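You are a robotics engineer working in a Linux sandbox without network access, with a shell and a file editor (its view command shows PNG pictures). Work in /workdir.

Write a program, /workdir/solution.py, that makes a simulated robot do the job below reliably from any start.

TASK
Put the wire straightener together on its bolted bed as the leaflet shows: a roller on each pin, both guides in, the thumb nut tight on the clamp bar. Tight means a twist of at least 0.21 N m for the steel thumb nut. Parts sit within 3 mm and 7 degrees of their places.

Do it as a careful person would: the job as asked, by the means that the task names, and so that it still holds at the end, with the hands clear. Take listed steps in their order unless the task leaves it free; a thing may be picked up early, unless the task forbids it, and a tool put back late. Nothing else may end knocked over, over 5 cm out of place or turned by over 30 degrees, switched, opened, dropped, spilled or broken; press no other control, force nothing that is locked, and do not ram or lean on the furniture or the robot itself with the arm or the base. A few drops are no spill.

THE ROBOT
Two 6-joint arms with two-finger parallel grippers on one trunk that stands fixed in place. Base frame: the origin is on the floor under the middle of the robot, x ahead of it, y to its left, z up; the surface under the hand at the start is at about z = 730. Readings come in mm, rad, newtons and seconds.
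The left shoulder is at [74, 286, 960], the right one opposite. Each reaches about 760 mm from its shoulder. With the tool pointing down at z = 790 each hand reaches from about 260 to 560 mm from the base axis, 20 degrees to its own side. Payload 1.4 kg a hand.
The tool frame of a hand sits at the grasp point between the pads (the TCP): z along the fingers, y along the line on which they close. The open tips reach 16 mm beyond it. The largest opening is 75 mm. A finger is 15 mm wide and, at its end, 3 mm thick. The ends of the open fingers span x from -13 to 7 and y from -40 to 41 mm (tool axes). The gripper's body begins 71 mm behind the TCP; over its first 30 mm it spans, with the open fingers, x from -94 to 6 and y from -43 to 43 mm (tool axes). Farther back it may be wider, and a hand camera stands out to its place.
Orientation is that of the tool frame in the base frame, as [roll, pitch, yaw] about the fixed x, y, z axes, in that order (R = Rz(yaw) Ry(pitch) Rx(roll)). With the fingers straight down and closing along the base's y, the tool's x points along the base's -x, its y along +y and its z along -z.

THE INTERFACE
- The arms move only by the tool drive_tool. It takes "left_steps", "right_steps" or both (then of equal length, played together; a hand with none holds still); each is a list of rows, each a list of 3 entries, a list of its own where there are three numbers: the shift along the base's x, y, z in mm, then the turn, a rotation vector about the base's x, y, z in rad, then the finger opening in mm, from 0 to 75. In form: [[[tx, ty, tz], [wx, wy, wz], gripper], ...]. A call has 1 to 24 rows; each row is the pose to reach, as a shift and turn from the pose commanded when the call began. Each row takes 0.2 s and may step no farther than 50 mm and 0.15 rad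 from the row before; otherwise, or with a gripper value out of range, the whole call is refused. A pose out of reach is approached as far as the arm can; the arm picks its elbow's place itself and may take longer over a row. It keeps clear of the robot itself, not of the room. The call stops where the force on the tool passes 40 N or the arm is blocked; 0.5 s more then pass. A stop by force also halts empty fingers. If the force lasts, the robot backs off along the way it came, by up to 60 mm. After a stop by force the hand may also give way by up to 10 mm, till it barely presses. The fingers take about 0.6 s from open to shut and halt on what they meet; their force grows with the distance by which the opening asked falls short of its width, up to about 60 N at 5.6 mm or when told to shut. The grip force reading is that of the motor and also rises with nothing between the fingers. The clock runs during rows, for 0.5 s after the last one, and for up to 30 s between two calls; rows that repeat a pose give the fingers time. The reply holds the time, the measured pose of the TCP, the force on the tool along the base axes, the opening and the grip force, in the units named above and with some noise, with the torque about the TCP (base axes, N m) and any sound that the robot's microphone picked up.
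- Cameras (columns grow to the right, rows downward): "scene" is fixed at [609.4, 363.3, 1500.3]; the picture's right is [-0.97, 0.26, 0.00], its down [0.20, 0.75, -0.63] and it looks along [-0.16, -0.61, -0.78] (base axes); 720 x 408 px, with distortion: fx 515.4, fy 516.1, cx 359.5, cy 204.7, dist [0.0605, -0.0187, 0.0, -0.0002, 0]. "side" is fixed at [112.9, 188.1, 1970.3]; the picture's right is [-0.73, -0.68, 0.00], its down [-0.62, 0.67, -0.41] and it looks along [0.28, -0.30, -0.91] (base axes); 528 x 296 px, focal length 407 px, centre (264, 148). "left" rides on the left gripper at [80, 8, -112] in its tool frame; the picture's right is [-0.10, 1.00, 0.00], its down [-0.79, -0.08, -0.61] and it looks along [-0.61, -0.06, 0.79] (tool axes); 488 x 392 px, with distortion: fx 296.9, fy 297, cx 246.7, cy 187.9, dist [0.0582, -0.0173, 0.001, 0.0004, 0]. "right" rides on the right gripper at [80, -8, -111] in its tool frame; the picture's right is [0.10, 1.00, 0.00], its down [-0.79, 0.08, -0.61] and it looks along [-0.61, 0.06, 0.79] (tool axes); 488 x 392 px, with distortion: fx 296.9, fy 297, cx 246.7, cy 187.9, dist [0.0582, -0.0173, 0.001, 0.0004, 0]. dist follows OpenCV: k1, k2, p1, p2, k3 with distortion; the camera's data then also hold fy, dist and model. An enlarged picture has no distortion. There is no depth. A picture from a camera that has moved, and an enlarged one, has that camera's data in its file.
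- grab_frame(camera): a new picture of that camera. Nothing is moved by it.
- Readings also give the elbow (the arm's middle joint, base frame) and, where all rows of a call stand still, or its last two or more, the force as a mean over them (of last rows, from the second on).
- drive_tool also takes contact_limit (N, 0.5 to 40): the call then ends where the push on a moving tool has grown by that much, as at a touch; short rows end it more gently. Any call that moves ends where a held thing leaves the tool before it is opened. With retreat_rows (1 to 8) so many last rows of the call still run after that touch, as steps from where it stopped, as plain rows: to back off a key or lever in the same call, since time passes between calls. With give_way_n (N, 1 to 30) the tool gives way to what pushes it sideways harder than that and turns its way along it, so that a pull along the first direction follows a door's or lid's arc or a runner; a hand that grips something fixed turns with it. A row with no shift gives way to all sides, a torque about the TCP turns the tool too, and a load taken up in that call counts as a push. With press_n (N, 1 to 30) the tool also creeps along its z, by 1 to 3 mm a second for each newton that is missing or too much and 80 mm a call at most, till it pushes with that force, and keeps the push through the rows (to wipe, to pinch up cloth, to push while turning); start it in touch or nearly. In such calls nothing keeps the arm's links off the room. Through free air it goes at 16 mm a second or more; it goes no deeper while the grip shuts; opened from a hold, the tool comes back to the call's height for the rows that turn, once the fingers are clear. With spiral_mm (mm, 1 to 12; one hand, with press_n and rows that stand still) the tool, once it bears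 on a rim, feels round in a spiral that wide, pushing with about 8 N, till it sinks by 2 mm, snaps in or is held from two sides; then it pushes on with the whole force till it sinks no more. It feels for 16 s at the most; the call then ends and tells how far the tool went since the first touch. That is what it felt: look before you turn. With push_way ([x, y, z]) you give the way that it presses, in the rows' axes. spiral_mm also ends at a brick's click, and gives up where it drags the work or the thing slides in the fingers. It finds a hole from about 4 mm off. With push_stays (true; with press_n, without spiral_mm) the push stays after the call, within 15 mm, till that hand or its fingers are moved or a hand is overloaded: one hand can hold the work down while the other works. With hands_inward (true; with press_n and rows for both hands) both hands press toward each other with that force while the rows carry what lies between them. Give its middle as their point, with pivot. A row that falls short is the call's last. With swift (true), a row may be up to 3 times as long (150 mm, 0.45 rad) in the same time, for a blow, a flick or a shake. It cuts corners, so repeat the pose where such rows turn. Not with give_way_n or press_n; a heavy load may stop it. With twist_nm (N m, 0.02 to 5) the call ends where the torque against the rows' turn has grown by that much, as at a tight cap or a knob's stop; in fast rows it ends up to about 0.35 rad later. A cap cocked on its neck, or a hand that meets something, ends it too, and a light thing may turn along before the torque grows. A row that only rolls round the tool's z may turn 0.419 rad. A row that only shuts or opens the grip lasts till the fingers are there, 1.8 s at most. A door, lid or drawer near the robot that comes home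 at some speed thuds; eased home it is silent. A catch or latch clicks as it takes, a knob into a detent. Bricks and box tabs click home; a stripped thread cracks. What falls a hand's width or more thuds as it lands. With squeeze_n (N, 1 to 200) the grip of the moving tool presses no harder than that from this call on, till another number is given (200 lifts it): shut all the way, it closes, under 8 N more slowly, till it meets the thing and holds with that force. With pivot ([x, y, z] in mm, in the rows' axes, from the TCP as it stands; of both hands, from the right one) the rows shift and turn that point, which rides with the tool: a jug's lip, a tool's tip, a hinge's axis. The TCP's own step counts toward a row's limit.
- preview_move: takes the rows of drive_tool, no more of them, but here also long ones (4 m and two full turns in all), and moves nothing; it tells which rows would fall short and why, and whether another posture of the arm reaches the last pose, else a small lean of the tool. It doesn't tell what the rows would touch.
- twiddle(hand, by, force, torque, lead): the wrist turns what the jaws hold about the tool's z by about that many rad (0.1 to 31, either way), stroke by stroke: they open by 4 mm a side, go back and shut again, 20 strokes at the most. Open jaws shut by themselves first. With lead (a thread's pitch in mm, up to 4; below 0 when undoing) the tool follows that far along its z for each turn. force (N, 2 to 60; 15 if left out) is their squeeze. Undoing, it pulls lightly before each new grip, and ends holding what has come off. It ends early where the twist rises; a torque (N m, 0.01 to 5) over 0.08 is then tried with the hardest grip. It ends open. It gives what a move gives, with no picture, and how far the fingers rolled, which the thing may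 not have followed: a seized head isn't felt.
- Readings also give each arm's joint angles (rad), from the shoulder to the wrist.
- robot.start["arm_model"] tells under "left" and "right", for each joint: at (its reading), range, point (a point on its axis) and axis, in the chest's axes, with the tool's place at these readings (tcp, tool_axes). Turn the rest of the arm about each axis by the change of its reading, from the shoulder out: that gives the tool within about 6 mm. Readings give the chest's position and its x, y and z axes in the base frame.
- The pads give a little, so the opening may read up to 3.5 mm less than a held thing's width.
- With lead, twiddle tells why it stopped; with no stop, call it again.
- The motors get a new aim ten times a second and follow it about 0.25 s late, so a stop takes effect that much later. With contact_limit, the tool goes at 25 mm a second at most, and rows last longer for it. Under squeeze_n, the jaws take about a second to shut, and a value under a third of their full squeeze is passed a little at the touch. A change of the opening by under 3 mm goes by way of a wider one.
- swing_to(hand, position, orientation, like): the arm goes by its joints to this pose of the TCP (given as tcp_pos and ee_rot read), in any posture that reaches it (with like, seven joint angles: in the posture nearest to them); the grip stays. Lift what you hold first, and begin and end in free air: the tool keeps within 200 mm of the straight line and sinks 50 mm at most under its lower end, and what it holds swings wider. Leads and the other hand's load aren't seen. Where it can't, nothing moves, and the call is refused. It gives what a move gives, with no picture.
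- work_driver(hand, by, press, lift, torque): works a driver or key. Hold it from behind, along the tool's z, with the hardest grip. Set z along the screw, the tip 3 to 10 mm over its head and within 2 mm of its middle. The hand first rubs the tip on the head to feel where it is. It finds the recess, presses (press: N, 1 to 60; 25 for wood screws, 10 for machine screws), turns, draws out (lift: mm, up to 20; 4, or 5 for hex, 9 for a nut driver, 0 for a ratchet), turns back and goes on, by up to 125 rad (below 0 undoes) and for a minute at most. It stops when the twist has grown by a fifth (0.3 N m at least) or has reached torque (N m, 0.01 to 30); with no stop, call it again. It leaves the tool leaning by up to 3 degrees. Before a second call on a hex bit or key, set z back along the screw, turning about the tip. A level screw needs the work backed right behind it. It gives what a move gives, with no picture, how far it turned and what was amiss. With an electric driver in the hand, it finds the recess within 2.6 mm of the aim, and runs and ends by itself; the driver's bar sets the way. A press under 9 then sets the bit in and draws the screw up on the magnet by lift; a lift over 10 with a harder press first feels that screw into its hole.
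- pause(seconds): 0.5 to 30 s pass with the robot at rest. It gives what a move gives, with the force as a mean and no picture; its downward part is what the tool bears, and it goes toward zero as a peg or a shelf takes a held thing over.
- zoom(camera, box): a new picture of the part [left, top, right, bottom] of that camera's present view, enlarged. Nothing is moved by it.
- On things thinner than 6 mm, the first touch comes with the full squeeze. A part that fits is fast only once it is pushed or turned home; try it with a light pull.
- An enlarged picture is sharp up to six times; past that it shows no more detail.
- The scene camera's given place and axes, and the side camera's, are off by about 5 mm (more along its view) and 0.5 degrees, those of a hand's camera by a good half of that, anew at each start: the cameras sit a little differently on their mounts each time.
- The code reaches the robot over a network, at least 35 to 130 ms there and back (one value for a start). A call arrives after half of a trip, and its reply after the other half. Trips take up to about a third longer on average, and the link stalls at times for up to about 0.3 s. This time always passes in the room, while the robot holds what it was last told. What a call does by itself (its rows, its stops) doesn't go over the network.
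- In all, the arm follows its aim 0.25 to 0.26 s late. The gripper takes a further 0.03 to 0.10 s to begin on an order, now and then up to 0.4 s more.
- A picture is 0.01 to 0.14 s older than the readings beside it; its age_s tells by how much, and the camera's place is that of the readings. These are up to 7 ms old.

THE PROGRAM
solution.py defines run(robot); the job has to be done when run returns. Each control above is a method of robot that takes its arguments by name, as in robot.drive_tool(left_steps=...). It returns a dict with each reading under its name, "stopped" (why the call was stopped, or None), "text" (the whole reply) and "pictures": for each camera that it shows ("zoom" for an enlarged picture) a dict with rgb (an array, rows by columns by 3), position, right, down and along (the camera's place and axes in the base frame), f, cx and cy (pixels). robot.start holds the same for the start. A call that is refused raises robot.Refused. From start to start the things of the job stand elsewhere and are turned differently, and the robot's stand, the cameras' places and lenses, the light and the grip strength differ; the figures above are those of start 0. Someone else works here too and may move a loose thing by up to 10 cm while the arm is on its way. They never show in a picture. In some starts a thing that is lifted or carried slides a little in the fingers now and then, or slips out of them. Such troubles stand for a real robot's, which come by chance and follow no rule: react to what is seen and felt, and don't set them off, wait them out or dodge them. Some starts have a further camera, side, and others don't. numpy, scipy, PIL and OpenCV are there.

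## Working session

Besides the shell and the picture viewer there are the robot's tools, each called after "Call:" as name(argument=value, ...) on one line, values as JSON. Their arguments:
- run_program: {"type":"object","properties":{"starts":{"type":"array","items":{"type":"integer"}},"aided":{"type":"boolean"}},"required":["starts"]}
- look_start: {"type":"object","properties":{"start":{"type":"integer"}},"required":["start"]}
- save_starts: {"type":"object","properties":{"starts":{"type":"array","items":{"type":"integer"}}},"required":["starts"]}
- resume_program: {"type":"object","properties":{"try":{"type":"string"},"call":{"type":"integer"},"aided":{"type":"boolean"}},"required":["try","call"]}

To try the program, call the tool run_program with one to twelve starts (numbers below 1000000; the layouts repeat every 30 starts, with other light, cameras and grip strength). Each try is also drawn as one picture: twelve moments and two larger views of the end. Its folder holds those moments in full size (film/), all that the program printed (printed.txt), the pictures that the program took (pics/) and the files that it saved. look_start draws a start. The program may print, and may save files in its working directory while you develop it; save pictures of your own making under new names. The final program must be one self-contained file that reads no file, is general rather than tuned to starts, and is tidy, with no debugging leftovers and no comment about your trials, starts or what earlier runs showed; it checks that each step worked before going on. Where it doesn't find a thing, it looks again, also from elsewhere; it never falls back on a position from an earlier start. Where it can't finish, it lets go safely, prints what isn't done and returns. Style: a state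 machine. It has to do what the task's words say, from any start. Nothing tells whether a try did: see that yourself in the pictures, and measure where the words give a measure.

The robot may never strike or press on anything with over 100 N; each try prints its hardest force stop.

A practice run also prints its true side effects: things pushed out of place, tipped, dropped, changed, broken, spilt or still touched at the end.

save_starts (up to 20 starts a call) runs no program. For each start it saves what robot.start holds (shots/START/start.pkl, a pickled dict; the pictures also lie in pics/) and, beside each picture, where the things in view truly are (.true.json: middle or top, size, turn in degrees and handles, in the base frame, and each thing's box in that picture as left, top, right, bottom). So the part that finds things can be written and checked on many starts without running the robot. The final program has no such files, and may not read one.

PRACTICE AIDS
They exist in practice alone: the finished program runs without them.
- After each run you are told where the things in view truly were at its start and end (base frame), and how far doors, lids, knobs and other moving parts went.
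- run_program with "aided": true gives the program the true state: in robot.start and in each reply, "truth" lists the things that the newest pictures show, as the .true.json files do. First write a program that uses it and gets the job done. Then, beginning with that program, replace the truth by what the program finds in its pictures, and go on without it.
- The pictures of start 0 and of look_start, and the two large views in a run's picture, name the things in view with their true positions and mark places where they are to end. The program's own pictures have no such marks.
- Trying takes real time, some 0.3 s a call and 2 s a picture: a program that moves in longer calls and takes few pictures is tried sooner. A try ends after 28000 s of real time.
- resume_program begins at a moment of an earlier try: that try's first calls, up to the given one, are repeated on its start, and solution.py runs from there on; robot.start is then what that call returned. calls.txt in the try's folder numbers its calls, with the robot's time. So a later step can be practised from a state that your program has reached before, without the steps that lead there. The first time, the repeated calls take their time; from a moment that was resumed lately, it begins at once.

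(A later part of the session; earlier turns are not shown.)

```bash
cd /workdir; cat src/p7_*.py; cat src/debug.py src/lib.py src/rec.py
```

```text
# ---------------------------------------------------------------------------- the job

CALIBRATION_VIEWS = [(0, 30, 0, 200), (35, 25, 0, 150), (-35, 25, 0, 150), (0, 12, 18, 130),
                     (0, 48, -15, 150)]     # azimuth, tilt, side tilt (degrees) and distance


class State(enum.Enum):
    SURVEY = enum.auto()
    CHOOSE = enum.auto()
    APPROACH = enum.auto()
    GRASP = enum.auto()
    CARRY = enum.auto()
    INSERT = enum.auto()
    RELEASE = enum.auto()
    TIGHTEN = enum.auto()
    FINISH = enum.auto()
    DONE = enum.auto()


class Job:
    """The state machine. Each state is a method of the same name that gives the next state."""

    def __init__(self, robot):
        self.robot = robot
        self.seats = leaflet_seats()
        self.loose = []                 # the things that stand on the table or in the rack
        self.plan = Plan()
        self.hold = np.eye(4)           # the held thing's pose in the tool frame
        self.setbacks = 0
        self.scene = View(robot.start["pictures"]["scene"])
        bed = find_bed(self.scene).pose
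        self.scene.pose = inv(bed) @ self.scene.read_pose
        box = self.scene.box_round(BED.solids[0].corners * 1.2)
        close = View(robot.zoom(camera="scene", box=box)["pictures"]["zoom"])
        bed = fit(close, BED, bed, spread(10, 8, 0.5, 3)).pose
        self.scene_fix = inv(bed)
        self.scene.pose = self.scene_fix @ self.scene.read_pose
        self.scene.table = table_colour(self.scene)
        base = inv(shift(bed[:2, 3], TABLE_HEIGHT) @ about(Z, yaw_of(bed)))
        self.room = Room(*table_edges(self.scene), base)
        self.arms = [Arm(robot, side, base) for side in SHOULDERS]
        for arm in self.arms:
            arm.find_fingers(arm.lens)

    def work(self):
        state = State.SURVEY
        while state is not State.DONE:
            state = getattr(self, state.name.lower())()

    # ---- what is where

    @property
    def fitted(self):
        return [seat.thing for seat in self.seats if seat.thing]

    def solids(self, without=None):
        return [solid for thing in self.loose + self.fitted if thing is not without
                for solid in thing.solids()]

    def obstacles(self, without):
        return BED.solids + self.room.solids + self.solids(without)

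    def scene_view(self, box=None):
        if box is None:
            view = View(self.robot.grab_frame(camera="scene")["pictures"]["scene"])
        else:
            view = View(self.robot.zoom(camera="scene", box=box)["pictures"]["zoom"])
        view.pose = self.scene_fix @ view.read_pose
        view.table = table_colour(view, self.loose + self.fitted)
        return view

    def hand_view(self, arm, points=None):
        view = arm.picture(points)
        view.screens = [solid.moved(arm.tool) for solid in hand_solids(arm.gap)[:-2]]
        view.table = table_colour(view, self.loose + self.fitted)
        return view

    def screened(self, view, without=None, bed=True):
        """The view, with all known things but one standing in its way."""
        view = copy.copy(view)
        view.screens = view.screens + self.solids(without) + (BED.solids if bed else [])
        return view

    def sight_bed(self, arm, wide=False):
        """Looks at the bed and corrects the arm's place by it. Gives the view, if it showed."""
        view = self.screened(self.hand_view(arm), bed=False)
        if len(arm.load):
            view.screens += self.plan.thing.kind.shape.placed(arm.tool @ self.hold)
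        for search in (False, True)[wide:]:
            found = find_camera(view, spread(15, 15, 4, 4) if search else spread(3, 3, 1, 1), search)
            if found.support > 0.5:
                arm.learn_place(view.pose @ inv(arm.mount), min(1, 0.5 / found.doubt[:3].max()))
                view.screens = [solid.moved(arm.tool) for solid in hand_solids(arm.gap)[:-2]]
                return view
        return None

    def sight_thing(self, arm, thing, radius):
        """Looks for a thing near its known place and corrects that. Tells whether it showed."""
        corners = np.vstack([solid.corners for solid in thing.solids()])
        points = np.vstack([corners + way * (radius + 6) for way in (X, -X, Y, -Y)])
        view = self.screened(self.hand_view(arm, points), thing)
        turns = np.arange(-90, 90, 6) if thing.kind is GUIDE else np.arange(-8, 9, 4)
        turns = turns if thing.kind.turns and radius > 6 else [0]
        poses = [motion(np.r_[0, 0, 0, Z * turn * DEG], thing.at) @ thing.pose for turn in turns]
        seen = locate(view, thing.kind, poses, radius, spread(4, 2, 0.5, 8))
        if seen.score > 0.35:
            thing.pose = seen.pose
        return seen.score > 0.35

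    def sight_hold(self, arm, doubt):
        """Measures how the held thing sits in the fingers. Tells whether it showed."""
        kind = self.plan.thing.kind
        corners = np.vstack([solid.corners for solid in kind.shape.solids])
        view = self.hand_view(arm, apply(arm.tool @ self.hold, corners * 1.15 + 3 * np.sign(corners)))
        view = view.seen_from(arm.tool)
        scale = view.scale(self.hold[:3, 3])
        widths = (*np.geomspace(max(2, scale * doubt[0] * 0.7), 1.4, 4), 1, 0.7)
        found = fit(view, kind.shape, self.hold, doubt, widths, pivot=PINCH)
        if found.support > 0.5:
            self.hold = found.pose
            arm.load = apply(self.hold, corners)
        return found.support > 0.5

    # ---- the arms

    def park(self, arm):
        """Takes an arm to where it is out of the other's way and hides the least of the table."""
        def shade(tool):
            joints = [frame[:3, 3] for frame in joint_frames(arm.links_for(tool)[0])]
            points = apply(arm.shoulder, np.linspace(joints[:-1], joints[1:], 6).reshape(-1, 3))
            points = np.vstack([points, apply(tool, BODY_SKIN[::8])])
            eye = self.scene.eye
            shadow = eye + (points - eye) * eye[2] / (eye[2] - points[:, 2:])
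            beyond = (abs(shadow[:, :2] - (-50, -75)) - (250, 350)).max(1)
            return ramp(beyond, 90, -30).sum()

        outward = 1 if arm.side == "left" else -1
        places = [arm.shoulder @ about(Z, outward * azimuth * DEG) @ shift(215, 0, 60) @ FLIP
                  for azimuth in range(-10, 51, 10)]
        places = [tool for i, tool in enumerate(places) if i == 0 or tool[1, 3] > self.room.wall_y + 120]
        if not arm.parked:
            arm.opening = 75.0
            arm.parked = arm.travel(min(places[len(places) > 1:], key=shade), self.room)

    def take_turn(self, arm):
        """Clears the other arm away, and calibrates this one if it has not worked yet."""
        for other in self.arms:
            if other is not arm:
                self.park(other)
        if len(arm.sightings) < 3:
            toward = np.arctan2(*-arm.shoulder[1::-1, 3])
            for azimuth, tilt, side, distance in CALIBRATION_VIEWS:
                turn = about(Z, toward) @ about(X, side * DEG) @ facing(azimuth * DEG, tilt * DEG)
                arm.travel(turn @ shift(30, 0, -distance), self.room, 40)
                self.sight_bed(arm, wide=True)

    def holding(self, arm):
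        return -5 < arm.gap - self.plan.width < 2

    def setback(self, what, state):
        print("Setback:", what)
        self.setbacks += 1
        return state if self.setbacks < 4 else State.FINISH

    # ---- the states

    def survey(self):
        """Finds all loose things with the scene camera."""
        for arm in self.arms:
            self.park(arm)
        self.loose = []
        self.scene = self.scene_view()
        found = detect(self.scene, [RACK, BLOCK, REEL])
        for box in tile_boxes(self.scene, grid((-310, 230), (-450, 330), 20).reshape(-1, 3)):
            found += detect(self.scene_view(box), [BAR, NUT, ROLLER, GUIDE])
        found = [thing for thing in found if self.room.on_table(thing.at)]
        self.loose = [thing for thing in sift(self.fitted + found, 0.45) if thing not in self.fitted]
        for rack in [thing for thing in self.loose if thing.kind is RACK]:
            corners = apply(rack.pose, RACK.shape.solids[0].corners * (1.5, 1.2, 1))
            view = self.scene_view(self.scene.box_round(np.vstack([corners, corners + 50 * Z])))
            rack.pose = fit(view, RACK.shape, rack.pose, spread(3, 0.7, 0.2, 3)).pose
            view.screens = rack.solids()
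            for hole in RACK_HOLES:
                found = fit(view, PIN.shape, rack.pose @ shift(hole, 20), spread(1.5, 0.7, 0.5, 1))
                if found.support > 0.45:
                    self.loose.append(Thing(PIN, found.pose, found.support))
        return State.CHOOSE

    def plans_for(self, thing, seat, arms):
        solids = self.obstacles(thing)
        return [best_plan(arm, thing, seat, pick_options(arm, thing, solids), solids) for arm in arms]

    def choose(self):
        """Picks the next seat, a part for it, an arm and a grip; or a stopover on the table."""
        seat = next((seat for seat in self.seats if not seat.thing), None)
        if seat is None:
            return State.FINISH
        things = [thing for thing in self.loose if thing.kind is seat.kind]
        plans = [plan for thing in things for plan in self.plans_for(thing, seat, self.arms)]
        if not any(plan.arm for plan in plans):
            plans = [plan for thing in things
                     for stop in stopovers(self.arms, thing, seat, self.obstacles(thing), self.room)
                     for plan in self.plans_for(thing, stop, self.arms)]
        if not any(plan.arm for plan in plans):
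            return self.setback(f"no {seat.kind.name} is in sight and in reach", State.SURVEY)
        self.plan = min(plans, key=lambda plan: plan.cost + 0.7 * (plan.arm is not self.plan.arm))
        return State.APPROACH

    def approach(self):
        """Brings the hand over the part and finds the part with the hand's camera."""
        arm, thing = self.plan.arm, self.plan.thing
        self.take_turn(arm)
        arm.opening = self.plan.width + PICK_ROOM
        arm.travel(thing.pose @ self.plan.grip, self.room)
        before = thing.pose
        if not self.sight_thing(arm, thing, 14):
            return self.setback(f"the {thing.kind.name} is not where it was", State.SURVEY)
        change = between(before, thing.pose)
        if norm(change[:2]) > 8 or norm(change[3:]) > 12 * DEG:
            return State.CHOOSE
        return State.GRASP

    def grasp(self):
        """Looks again from just above the part, takes it and lifts it."""
        arm, thing, grip = self.plan.arm, self.plan.thing, self.plan.grip
        above = shift(0, 0, thing.kind.bite + 6)
        arm.glide(above @ thing.pose @ grip, 20)
        if not self.sight_thing(arm, thing, 5):
            arm.glide(arm.clear(arm.tool, self.room), 20)
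            return self.setback(f"the {thing.kind.name} has moved", State.SURVEY)
        tool = thing.pose @ grip
        arm.settle(shift(0, 0, thing.kind.bite + 2) @ tool, apply(tool, PINCH), 1.8)
        arm.settle(tool, apply(tool, PINCH), 1.3, 8, 2)
        self.hold = inv(arm.tool) @ thing.pose
        self.hold = shift(0, -self.hold[1, 3], 0) @ self.hold
        arm.set_fingers(0, squeeze_n=60)
        if not self.holding(arm):
            arm.set_fingers(self.plan.width + PICK_ROOM)
            arm.glide(arm.clear(arm.tool, self.room), 20)
            return self.setback(f"the fingers missed the {thing.kind.name}", State.SURVEY)
        self.loose.remove(thing)
        arm.load = apply(self.hold, np.vstack([solid.corners for solid in thing.kind.shape.solids]))
        if thing.kind is PIN:
            arm.glide(shift(0, 0, 18) @ tool, 5, 0, False)
        arm.glide(arm.clear(tool, self.room), 20, 0)
        return State.CARRY

    def lost(self):
        arm = self.plan.arm
        arm.load = np.empty((0, 3))
        arm.set_fingers(self.plan.width + PICK_ROOM)
        arm.glide(arm.clear(arm.tool, self.room), 20)
        return self.setback(f"the {self.plan.thing.kind.name} slipped out", State.SURVEY)

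    def goal_tool(self, depth):
        """The tool's pose that has the held part so deep in its seat."""
        seat = self.plan.seat
        return pose_of(self.plan.goal[:3, :3], seat.at_depth(depth)[:3, 3]) @ inv(self.hold)

    def carry(self):
        """Takes the part over its seat and measures how it sits in the fingers."""
        arm = self.plan.arm
        if self.plan.seat.kind is NUT and self.plan.seat in self.seats:
            self.plan.goal = self.plan.goal @ about(Z, self.sweep(self.plan.goal, self.plan.grip)[1])
        arm.travel(self.goal_tool(0), self.room)
        if not self.holding(arm):
            return self.lost()
        if self.plan.seat in self.seats:
            self.sight_bed(arm)
        self.sight_hold(arm, np.r_[2, 0.5, 2, np.array([1, 4, 3]) * DEG])
        return State.INSERT

    def insert(self):
        """Lines the part up just above its seat and lowers it in."""
        arm, seat = self.plan.arm, self.plan.seat
        kind = seat.kind
        if seat not in self.seats:
            arm.glide(self.goal_tool(-6), 20)
            arm.glide(self.goal_tool(1), 5, free=False)
            return State.RELEASE
        for attempt in range(5):
            arm.glide(self.goal_tool(-7), 12)
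            view = self.sight_bed(arm)
            if not self.holding(arm):
                return self.lost()
            if view and seat.host:
                host = seat.host.thing
                view = self.screened(view, host)
                view.screens += kind.shape.placed(arm.tool @ self.hold)
                found = fit(view, host.kind.shape, host.pose, spread(0.7, 0.3, 1 if host.kind is PIN else 0.2, 1))
                if found.support > 0.5:
                    host.pose = found.pose
            mouth = seat.at_depth(kind.height / 2)[:3, 3]
            arm.settle(self.goal_tool(-4.5), mouth, 1.2, 4, 2)
            arm.settle(self.goal_tool(-2), mouth, 0.8, 4)
            pressed = arm.sparing_yaw(self.goal_tool(4 if kind is NUT else 6), mouth)
            arm.glide(pressed, 3, free=False)
            if kind is NUT:
                return State.TIGHTEN
            if self.depth() < 3:
                self.stir(pressed)
            if self.depth() > 3:
                arm.glide(arm.sparing_yaw(self.goal_tool(seat.depth + 2), mouth), 5, free=False)
                return State.RELEASE
        return State.FINISH

    def depth(self):
        """How far the held part has gone into its seat."""
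        seat = self.plan.seat
        return seat.rim + seat.kind.height / 2 - (self.plan.arm.tool @ self.hold)[2, 3]

    def stir(self, pressed):
        """Circles with the part pressed lightly on the rim, so that it slips in if it is near."""
        turns = np.arange(1, 23) * 45 * DEG
        radii = 2.2 * np.sin(np.linspace(0.3, np.pi, len(turns)))
        self.plan.arm.follow(shift(0, 0, 0) @ np.array([shift(r * np.cos(a), r * np.sin(a), 0) @ pressed
                             for r, a in zip(radii, turns)]), free=False)

    def release(self):
        """Lets go, draws the hand back and checks that the part sits in its place."""
        arm, seat, thing = self.plan.arm, self.plan.seat, self.plan.thing
        arm.set_fingers(self.plan.width + RELEASE_ROOM)
        arm.load = np.empty((0, 3))
        start = arm.tool
        arm.glide(shift(0, 0, thing.kind.bite + 4) @ start, 8, 0)
        arm.glide(arm.clear(start, self.room), 20)
        if seat not in self.seats:
            thing.pose = pose_of(self.plan.goal[:3, :3], seat.pose[:3, 3])
            self.loose.append(thing)
            return State.CHOOSE
        thing.pose = seat.pose
        seat.thing = thing
        view = self.sight_bed(arm)
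        if view:
            view = self.screened(view, thing)
            found = fit(view, thing.kind.shape, seat.pose, spread(1.5, 2, 2, 2))
            off = between(seat.pose, found.pose)
            thing.score = found.support
            if found.support > 0.5 and norm(off[:3]) < 2.5 and norm(off[3:]) < 5 * DEG:
                thing.pose = found.pose
                return State.CHOOSE
        return self.setback(f"the {thing.kind.name} does not sit right", State.CHOOSE)

    def sweep(self, pose, grip):
        """The least and the most that the nut can be turned from a pose with one grip on it."""
        turns = np.arange(-140, 141, 5) * DEG
        cost = effort(self.plan.arm, pose @ about(Z, turns) @ grip, 44, self.obstacles(self.plan.thing))
        blocked, best = np.r_[-1, np.flatnonzero(cost > 7), len(turns)], cost.argmin()
        if cost[best] > 7:
            return 0.0, 0.0
        return turns[blocked[blocked < best].max() + 1], turns[blocked[blocked > best].min() - 1]

    def swing(self, pose, grip, start, end, drop=0, free=False):
        """Takes the hand round the nut's axis from one turn to another."""
        shares = eased(rows_needed(np.r_[0, 0, 0, 0, 0, end - start], 1, 0.16))
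        tools = [shift(0, 0, -drop * share) @ pose @ about(Z, start + share * (end - start)) @ grip
                 for share in shares]
        return self.plan.arm.follow(tools, 1, free)

    def tighten(self):
        """Runs the nut down the stud, stroke by stroke."""
        return State.RELEASE

    def finish(self):
        for arm in self.arms:
            self.park(arm)
        return State.DONE


def run(robot):
    Job(robot).work()


# ---- dev only
import os, pickle, time, traceback
np.set_printoptions(precision=1, suppress=True, linewidth=200)
_L = open('log.txt', 'w', buffering=1); _REC = []; _S = dict(n=0, t=0, truth=[], job=None, pic=None)
def log(*a): print(f"{_S['n']:4d} {_S['t']:6.1f}", *a, file=_L)
def _tw(t): return f"[{t[0]:.1f} {t[1]:.1f} {t[2]:.1f} | {t[3]/DEG:.1f} {t[4]/DEG:.1f} {t[5]/DEG:.1f}]"
def _pp(T): return f"({T[0,3]:.1f} {T[1,3]:.1f} {T[2,3]:.1f} yaw {yaw_of(T)/DEG:.0f} lean {np.arccos(min(1,abs(T[2,2])))/DEG:.1f})"
class _Robot:
    def __init__(s, r): s._r = r; s.start = r.start; s.Refused = r.Refused
    def __getattr__(s, name):
        def call(**k):
            r = getattr(s._r, name)(**k); _S['n'] += 1; _S['t'] = r.get('time_s', _S['t'])
            if r.get('truth'): _S['truth'] = r['truth']
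            if r.get('pictures'): _S['pic'] = _S['n'] + 1
            if r.get('stopped'): log('  STOPPED', r['stopped'])
            for l in r['text'].split('\n'):
                if any(w in l.lower() for w in ('reach', 'would meet', 'sound', 'heard', 'thud', 'click', 'crack', 'felt')): log('  TEXT', l[:300])
            _S['text'] = r['text']
            return r
        return call
def _slim(v):
    v = copy.copy(v); v.soft = None; v.rgb = None; return v.__dict__ | dict(screens=[(s.corners, s.planes) for s in v.screens])
def _name(shape): return next((k for k, v in globals().items() if getattr(v, 'shape', None) is shape), 'BED' if shape is BED else 'other')
_depth = [0]
def _wrapfit():
    global fit, locate, find_camera
    f0, l0, c0 = fit, locate, find_camera
    def fit(view, shape, guess, doubt, *a, **k):
        r = f0(view, shape, guess, doubt, *a, **k)
        if not _depth[0] and _S['job'] and _S['state'] != 'survey':
            log('  fit', _name(shape), f'pic {_S["pic"]} sup {r.support:.2f} shown {r.shown:.2f}', _tw(between(guess, r.pose)), 'sd', _tw(np.minimum(r.doubt, 99)))
            _REC.append(dict(pic=_S['pic'], view=_slim(view), shape=_name(shape), guess=guess, pose=r.pose, doubt=doubt, args=(a, k), support=r.support))
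        return r
    def locate(view, kind, poses, *a, **k):
        _depth[0] += 1; r = l0(view, kind, poses, *a, **k); _depth[0] -= 1
        if _S['state'] != 'survey':
            log('  locate', kind.name, f'pic {_S["pic"]} score {r.score:.2f}', _tw(between(poses[len(poses) // 2], r.pose)), _pp(r.pose))
            _REC.append(dict(pic=_S['pic'], view=_slim(view), shape=_name(kind.shape), guess=poses[len(poses) // 2], pose=r.pose, support=r.score))
        return r
    def find_camera(view, doubt, wide=False):
        before = view.pose; _depth[0] += 1; r = c0(view, doubt, wide); _depth[0] -= 1
        log('  camera', f'pic {_S["pic"]} wide {wide} sup {r.support:.2f} shown {r.shown:.2f}', _tw(twist_of(inv(r.pose), apply(before, (0, 0, 135)))), 'sd', _tw(np.minimum(r.doubt, 99)))
        _REC.append(dict(pic=_S['pic'], view=_slim(view), shape='BED', guess=np.eye(4), pose=np.eye(4), before=before, support=r.support))
        return r
_wrapfit()
def _wrapmove(name):
    f0 = getattr(Arm, name)
    def f(self, goal, *a, **k):
        r = f0(self, goal, *a, **k)
        if name == 'travel': goal = self.clear(goal, *a, **k)
        log('  ' + name, self.side[0], _pp(goal), 'miss', _tw(twist_of(self.tool @ inv(goal), apply(goal, PINCH))), 'F', np.array(self.reply[self.side + '_wrist_force']), 'gap', self.gap)
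        return r
    setattr(Arm, name, f)
for _n in ('travel', 'glide'): _wrapmove(_n)
def _wrapfingers():
    f0 = Arm.set_fingers
    def f(self, opening, **k):
        t = self.tool; r = f0(self, opening, **k)
        log('  fingers', opening, '->', self.gap, self.reply[self.side + '_grasp_force'], 'N, hand moved', _tw(between(t, self.tool))); return r
    Arm.set_fingers = f
_wrapfingers()
_DRIVES = []
def _wrapsend():
    f0 = Arm.send
    def f(self, aims, **k):
        q0 = self.joints; r = f0(self, aims, **k)
        _DRIVES.append(dict(n=_S['n'], side=self.side, q0=q0, cmd=backward(self.command)[0], q=self.joints, F=self.reply[self.side + '_wrist_force'], M=self.reply[self.side + '_moment'], opts=k, load=len(self.load), done=r))
        return r
    Arm.send = f
_wrapsend()
def _true(job, kinds=None):
    out = []
    for t in _S['truth']:
        if kinds is None or kinds.split()[-1] in t['name']:
            out.append(f"{t['name'].split()[-1]} {apply(job.room.base, t['centre'])} yaw {t['yaw'] + yaw_of(job.room.base) / DEG:.0f} tilt {t['tilt']}")
    return out
def _truth(job, name):
    near = [t for t in _S['truth'] if name.split()[-1] in t['name']]
    near = sorted(near, key=lambda t: norm(apply(job.room.base, t['centre'])[:2] - job.plan.arm.tool[:2, 3]))[:1]
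    return [f"truth {apply(job.room.base, t['centre'])} yaw {t['yaw'] + yaw_of(job.room.base) / DEG:.0f} tilt {t['tilt']}" for t in near]
def _wrapdepth():
    f0 = Job.depth
    def f(self):
        r = f0(self)
        if _S.get('dn') != _S['n']:
            _S['dn'] = _S['n']; P = self.plan.arm.tool @ self.hold; k = self.plan.seat.kind
            off = apply(P, (0, 0, -k.height / 2 * np.sign(P[2, 2])))[:2] - self.plan.seat.at_depth(0)[:2, 3]
            log('  DEPTH', k.name, f'{r:.1f}', 'off', off, *_truth(self, k.name))
        return r
    Job.depth = f
_wrapdepth()
def run(robot):
    robot = _Robot(robot); _S['state'] = 'survey'; t0 = time.process_time()
    job = _S['job'] = Job(robot); log('room', job.room.near_edge, job.room.right_edge)
    if 'prepare' in globals(): prepare(job)
    state = State.SURVEY
    try:
        while state is not State.DONE:
            _S['state'] = state.name.lower(); log(state.name, f'cpu {time.process_time() - t0:.0f}')
            new = getattr(job, state.name.lower())()
            if state is State.SURVEY: log('  loose', [f'{t.kind.name.split()[-1]} {t.at[0]:.0f},{t.at[1]:.0f} {t.score:.2f}' for t in job.loose])
            if state is State.CHOOSE and new is State.APPROACH:
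                p = job.plan; log('  PLAN', p.thing.kind.name, p.arm.side, f'cost {p.cost:.1f} width {p.width} pick', _pp(p.thing.pose @ p.grip), 'place', _pp(p.goal @ p.grip), 'seat' if p.seat in job.seats else 'STOPOVER')
            if state in (State.APPROACH, State.INSERT, State.RELEASE) and _S['truth']:
                log('  ', *_truth(job, job.plan.thing.kind.name))
            state = new
    except Exception:
        log(traceback.format_exc()); print(traceback.format_exc()[-600:])
    pickle.dump(_REC, open('rec.pkl', 'wb')); pickle.dump(_DRIVES, open('drives.pkl', 'wb')); log('END', f'cpu {time.process_time() - t0:.0f}')
"""dev only: load all source parts into one namespace"""
import glob,pickle,json,time,sys,os
for _f in sorted(glob.glob('/workdir/src/p[0-9]*.py')): exec(compile(open(_f).read(),_f,'exec'))
np.set_printoptions(precision=2,suppress=True,linewidth=170)
def mosaic(ims,cols,out='/tmp/a.png',W=None):
    if W: ims=[cv2.resize(i,(W,int(i.shape[0]*W/i.shape[1])),interpolation=cv2.INTER_AREA if W<i.shape[1] else cv2.INTER_CUBIC) for i in ims]
    h=max(i.shape[0] for i in ims);w=max(i.shape[1] for i in ims)
    rows=(len(ims)+cols-1)//cols;M=np.zeros((rows*h,cols*w,3),'u1')
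    for k,i in enumerate(ims): M[k//cols*h:k//cols*h+i.shape[0],k%cols*w:k%cols*w+i.shape[1]]=i
    cv2.imwrite(out,M)
def draw(view,items,k=1,flip=False,gamma=1,text=None):
    im=(255*(view.rgb[:,:,::-1]/255.)**gamma).astype('u1');im=cv2.resize(im,None,fx=k,fy=k,interpolation=cv2.INTER_CUBIC).copy()
    for j,(shape,pose) in enumerate(items):
        for p in view.outline(shape,pose)[1]:cv2.circle(im,tuple((((p+.5)*k-.5)*16).astype(int)),10,[(0,0,255),(255,255,0),(0,255,255),(255,0,255)][j%4],-1,cv2.LINE_AA,4)
    if flip:im=im[::-1,::-1].copy()
    if text is not None:cv2.putText(im,str(text),(4,16),0,.5,(0,0,0),3);cv2.putText(im,str(text),(4,16),0,.5,(0,255,255),1)
    return im
def shot(s): return pickle.load(open(f'/workdir/shots/{s}/start.pkl','rb'))
def truth(s): return json.load(open(f'/workdir/shots/{s}/pics/000_scene.true.json'))['things']
SHOTS=list(range(20))+list(range(30,50))
def readpose(r,h): return pose_of(Rotation.from_euler('xyz',r[h+'_ee_rot']).as_matrix(),r[h+'_tcp_pos'])
def plot(series,cols=3,size=(420,300),out='/tmp/a.png'):
    ims=[]
    for title,groups in series:
        im=np.full((size[1],size[0],3),255,'u1');al=np.vstack([np.c_[x,y] for x,y in groups]);lo,hi=al.min(0),al.max(0)+1e-9
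        P=lambda p:(int(10+(p[0]-lo[0])/(hi[0]-lo[0])*(size[0]-20)),int(size[1]-10-(p[1]-lo[1])/(hi[1]-lo[1])*(size[1]-30)))
        cv2.line(im,P((lo[0],0)),P((hi[0],0)),(200,200,200));cv2.line(im,P((0,lo[1])),P((0,hi[1])),(200,200,200))
        for g,(x,y) in enumerate(groups):
            for p in zip(x,y):cv2.circle(im,P(p),2,[(200,0,0),(0,0,220),(0,150,0),(0,140,200),(180,0,180),(0,0,0)][g%6],-1)
        cv2.putText(im,f'{title} x {lo[0]:.2f}..{hi[0]:.2f} y {lo[1]:.2f}..{hi[1]:.2f}',(4,14),0,.45,(0,0,0),1);ims.append(im)
    mosaic(ims,cols,out)
import sys;sys.path.insert(0,'/workdir/src')
from lib import *
SH={k:v.shape for k,v in list(globals().items()) if isinstance(v,Kind)};SH['BED']=BED
def load(run):
    R=pickle.load(open(f'/workdir/runs/{run}/rec.pkl','rb'))
    return R
def picfile(run,pic):
    calls=[int(l.split()[0])+1 for l in open(f'/workdir/runs/{run}/calls.txt') if 'zoom' in l or 'grab' in l]
    files=sorted([f for f in glob.glob(f'/workdir/runs/{run}/pics/*.png') if '/000_' not in f],key=lambda f:int(os.path.basename(f).split('_')[0]))
    return files[calls.index(pic)]
def view_of(run,r):
    v=View.__new__(View);v.__dict__=dict(r['view']);v.screens=[Solid(*s) for s in v.screens]
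    f=picfile(run,r['pic'])
    v.rgb=cv2.imread(f)[:,:,::-1].copy();v.soft=softened(v.rgb);return v
if __name__=='__main__':
    run=sys.argv[1];pics=list(map(int,sys.argv[2].split(',')));R=load(run);ims=[]
    k=float(sys.argv[3]) if len(sys.argv)>3 else 1
    for p in pics:
        rs=[r for r in R if r['pic']==p]
        v=view_of(run,rs[-1]);im=None
        im=draw(v,[],k,gamma=.8)
        for j,r in enumerate(rs):
            w=view_of(run,r)
            for q in w.outline(SH[r['shape']],r['pose'],250)[1]:cv2.circle(im,tuple((((q+.5)*k-.5)*16).astype(int)),12,[(0,0,255),(255,255,0),(0,255,255)][j%3],-1,cv2.LINE_AA,4)
        im=im[::-1,::-1].copy();cv2.putText(im,str(p),(4,16),0,.5,(0,255,255),1);ims.append(im)
    mosaic(ims,int(sys.argv[4]) if len(sys.argv)>4 else 3)
```

```bash
cd /workdir; cat /tmp/exp.py; cat /tmp/t8.py; ls runs | tail -30; nproc; free -g
```

```text
START = int(os.getcwd().split('start')[-1])
OFFS = [(0, 0), (2, 0), (0, 2), (-2, 0), (0, -2), (1.5, 1.5), (-1.5, -1.5), (0, 0)]
def prepare(job):
    S = job.seats
    job.seats = S[:3] if START in (0, 17, 4) else S[-2:-1] if START in (2, 3, 11) else [S[5], S[10]]
    if START in (12, 5): job.seats += S[-1:]
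ENTRY = {
 'block': ((10, 0), [(-3,-4,-3,1), (-3,-4,4,1), (-3,2.5,4.5,1), (-3,1,13,.75), (3.5,0,13,.75)]),
 'guide': ((10, 10), [(-3.5,-3,-3,1), (-3.5,-3,2.5,1), (3,3,3.5,1), (2,2,5,0), (0,0,9,0)]),
 'pin': ((12, 0), [(-2.5,0,-3,1), (-2.5,0,2.5,1), (3.5,0,3.5,1), (2,0,5,0), (0,0,9,0)]),
 'ring': ((12, 0), [(2.5,0,-3,1), (2.5,0,2.5,1), (-3.5,0,3.5,1), (-2,0,5,0), (0,0,7,0)]),
 'D': ((0, 0), [(0,0,-3,1), (0,0,3,1), (0,0,7,0)]),
 'W': ((0, 0), [(0,0,-3,1), (0,0,2,1), (3,0,2,1), (0,3,2.5,1), (-3,0,2.5,1), (0,-3,3,1), (2,0,3,1), (0,0,7,0)]),
}
def way(self, mode):
    seat = self.plan.seat; kind = seat.kind; tool = self.goal_tool(0)
    u = tool[:3, 0] * (1, 1, 0); u /= norm(u)
    if kind.turns: u = max([X, -X, Y, -Y], key=lambda a: a @ u)
    v = -X if kind is BLOCK else np.cross(Z, u)
    corner = seat.at_depth(kind.height / 2)[:3, 3] + {BLOCK: 45 * u + 22 * v, GUIDE: (u + v) * (8, 5, 0)}.get(kind, 5 * u)
    lean, steps = ENTRY[mode if mode != 'T' else {BLOCK: 'block', GUIDE: 'guide', PIN: 'pin'}.get(kind, 'ring')]
    turn = np.cross(Z, lean[0] * u + lean[1] * v) * DEG
    return [motion(np.r_[a * u + b * v - z * Z, turn * t], corner) @ tool for a, b, z, t in steps]
def seen_depth(self):
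    arm = self.plan.arm; view = self.screened(self.hand_view(arm), bed=False); kind = self.plan.seat.kind
    view.screens += kind.shape.placed(arm.tool @ self.hold)
    f = find_camera(view, spread(3, 3, 1, 1)); P = view.pose @ inv(arm.mount) @ self.hold
    off = apply(P, (0, 0, -kind.height / 2 * np.sign(P[2, 2])))[:2] - self.plan.seat.at_depth(0)[:2, 3]
    return f'seen {self.plan.seat.rim + kind.height / 2 - P[2, 3]:.1f} {off} sup {f.support:.2f}'
def insert(self):
    arm, seat = self.plan.arm, self.plan.seat; kind = seat.kind
    if seat not in self.seats: return _insert(self)
    trials = [(m, o) for o in OFFS for m in ('T' if kind is BLOCK else 'DT' if kind is BAR else 'DWT')] if kind is not NUT else []
    if kind is GUIDE and START in (12, 5): trials = []
    for i, (mode, off) in enumerate(trials + [('T', (0, 0))] * 4):
        arm.glide(self.goal_tool(-8), 8)
        arm.glide(shift(0, 0, 10) @ way(self, mode)[0], 8)
        self.sight_bed(arm)
        if not self.holding(arm): return self.lost()
        if i % 3 == 0: self.sight_hold(arm, np.r_[1, 0.5, 1, np.array([1, 3, 3]) * DEG])
        poses = [shift(off, 0) @ p for p in way(self, mode)]
        arm.glide(shift(0, 0, 5) @ poses[0], 4); arm.glide(poses[0], 4)
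        miss = twist_of(arm.tool @ inv(poses[0]), seat.at_depth(kind.height / 2)[:3, 3])
        arm.trace(poses)
        P = arm.tool @ self.hold
        log('RESULT', kind.name.split()[-1], mode, off, miss[:3], f'{self.depth():.1f}', seen_depth(self), *_truth(self, kind.name))
        if i >= len(trials) and self.depth() > 5: break
    if kind is NUT: return State.TIGHTEN
    if kind is BAR:
        axis = np.r_[STUD, 0]
        arm.trace([self.goal_tool(7)] + [motion(np.r_[0, 0, 0, Z * a * DEG], axis) @ self.goal_tool(d) for a, d in ((0, 17), (0, 21.5), (5, 22), (-5, 23), (3, 24), (0, 25), (0, 28))], 3.5)
        log('RESULT lugs', f'{self.depth():.1f}', seen_depth(self), *_truth(self, kind.name))
    elif kind is not BLOCK:
        arm.glide(self.goal_tool(seat.depth + 2), 5, free=False); log('RESULT home', f'{self.depth():.1f}', seen_depth(self), *_truth(self, kind.name))
    return State.RELEASE
_insert = Job.insert; Job.insert = insert
def tighten(self):
    arm = self.plan.arm
    def report(tag, aim):
        tw = twist_of(arm.tool @ inv(aim), apply(aim, PINCH)); F = np.array(arm.reply[arm.side + '_wrist_force'])
        mz = arm.reply[arm.side + '_moment'][2] + np.cross(arm.tool[:3, 3] - np.r_[STUD, 0], apply(pose_of(self.room.base[:3, :3]), F))[2] / 1000
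        log('  NUT', tag, _tw(tw), 'F', F, f'Mz {mz:.2f}', 'gap', arm.gap, *_truth(self, 'nut'))
        return tw
    def turn(pose, grip, a, b, pace=0.2, **k):
        shares = eased(rows_needed(np.r_[0, 0, 0, 0, 0, b - a], 1, pace))
        tools = [shift(0, 0, 1.25 * share * (b - a) / 2 / np.pi) @ pose @ about(Z, a + share * (b - a)) @ grip for share in shares]
        return arm.follow(tools, 2, False, **k)
    pose = pose_of(self.plan.goal[:3, :3], self.plan.seat.at_depth(8.5)[:3, 3]); grip = inv(self.hold)
    arm.glide(pose @ grip, 3, free=False)
    low, high = self.sweep(pose, grip); log('  sweep', low / DEG, high / DEG)
    turn(pose, grip, 0, low); report('first', pose @ about(Z, low) @ grip); log(seen_depth(self))
    arm.set_fingers(40); arm.load = np.empty((0, 3))
    nut = Thing(NUT, shift(STUD, 53)); width, tools, _ = next(grips(nut)); best = None
    toward = np.arctan2(*(np.array(STUD) - arm.shoulder[:2, 3])[::-1])
    for tool in tools[:len(TILTS)]:
        g = about(Z, toward) @ inv(nut.pose) @ tool; a, b = self.sweep(shift(STUD, 45.5), g)
        if best is None or b - a > best[2] - best[1] + 12 * DEG: best = g, a, b
    grip, low, high = best; log('  sweep', low / DEG, high / DEG, _pp(grip))
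    arm.glide(shift(0, 0, 16) @ arm.tool); arm.glide(shift(0, 0, 16) @ nut.pose @ about(Z, high) @ grip); self.sight_bed(arm); arm.glide(nut.pose @ about(Z, high) @ grip)
    tight = 0
    for stroke in range(32):
        if stroke % 4 == 0 or nut.at[2] < 46.6:
            self.sight_bed(arm)
            view = self.hand_view(arm, np.vstack([s.corners for s in nut.solids()]) + 3 * Z)
            f = fit(self.screened(view, bed=False), NUT.shape, nut.pose, spread(1.5, 2, 1, 1), (8, 5, 3, 2, 1.4, 1)); log('  nut at', _pp(f.pose), f'{nut.at[2]:.1f}')
            if f.support > .5: nut.pose = shift(STUD, f.pose[2, 3])
        arm.set_fingers(0, squeeze_n=60)
        if arm.gap < 20: break
        if nut.at[2] > 46.6:
            turn(nut.pose, grip, high, low); tw = report(f'stroke {stroke}', nut.pose @ about(Z, low) @ grip)
        else:
            a = high
            while a > low + 0.01 and tight < (8 if START == 0 else 4):
                b = max(low, a - (3 if tight else 12) * DEG); ok = turn(nut.pose, grip, a, b, 0.06); tw = report(f'step {b / DEG:.0f}', nut.pose @ about(Z, b) @ grip); a = b
                tight += tight > 0 or tw[5] > 2.5 * DEG
            if tight >= (8 if START == 0 else 4): break
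        nut.pose = shift(0, 0, 1.25 * (low - high) / 2 / np.pi) @ nut.pose
        arm.set_fingers(40); self.swing(nut.pose, grip, low, high, free=True)
    self.plan.width = 34
    return State.RELEASE
Job.tighten = tighten
import sys;sys.path.insert(0,'/workdir/src')
from lib import *
B=pickle.load(open('/workdir/dev/beds.pkl','rb'))
NM={'slide block':BLOCK,'grooved roller':ROLLER,'wire guide':GUIDE,'clamp bar':BAR,'steel thumb nut':NUT,'pin rack':RACK,'axle pin':PIN}
class R:pass
def world(s):
    M=(B[s]+B[s+30])/2;base=inv(shift(M[:2,3],730)@about(Z,yaw_of(M)));r=R();r.start=shot(s)
    arms=[Arm(r,h,base) for h in SHOULDERS];room=Room(-317,-429,base)
    th=[Thing(NM[t['name']],base@shift(t['centre'])@about(Z,t['yaw']*DEG)) for t in truth(s) if t['name'] in NM]
    return arms,room,th
if __name__=='__main__':
  for s in map(int,sys.argv[1].split(',')):
    arms,room,th=world(s);out=[];t0=time.time();used=[]
    for seat in leaflet_seats():
        best=Plan();pickable=False
        C=[t for t in th if t.kind is seat.kind and t not in used]
        for t in C:
            sol=BED.solids+room.solids+[x for o in th if o is not t for x in o.solids()]
            for a in arms:
                op=list(pick_options(a,t,sol));t.ok=getattr(t,'ok',0)*(a is not arms[0]) or bool(op)
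                p=best_plan(a,t.kind,op,seat.at_depth(seat.depth),sol,seat.depth+4)
                if p.cost<best.cost:best=p;bt=t
        tilt=lambda T:round(np.arctan2(-T[2,0],-T[2,2])/DEG)
        if best.arm:out.append(f'{seat.kind.name.split()[-1][:3]}:{best.arm.side[0]}{tilt(best.goal@best.grip)}/{best.cost:.0f}')
        else:bt=C[0];out.append(f'[{seat.kind.name.split()[-1][:3].upper()} {"stage" if bt.ok else "NOPICK"} {bt.at[0]:.0f},{bt.at[1]:.0f}]')
        seat.thing=bt;used.append(bt);bt.pose=seat.pose
    print(s,*[o for i,o in enumerate(out) if i<4 or i>12 or '[' in o])
010_start2
010_start4
010_start5
010_start9
011_start0
011_start1
012_start0
013_start1
013_start11
014_start0
015_start0
015_start1
015_start17
015_start4
016_start0
016_start1
016_start11
016_start12
016_start17
016_start2
016_start3
016_start4
016_start5
017_start0
017_start11
017_start12
017_start17
017_start2
017_start4
017_start5
2
               total        used        free      shared  buff/cache   available
Mem:               3           0           3           0           0           3
Swap:              0           0           0
```

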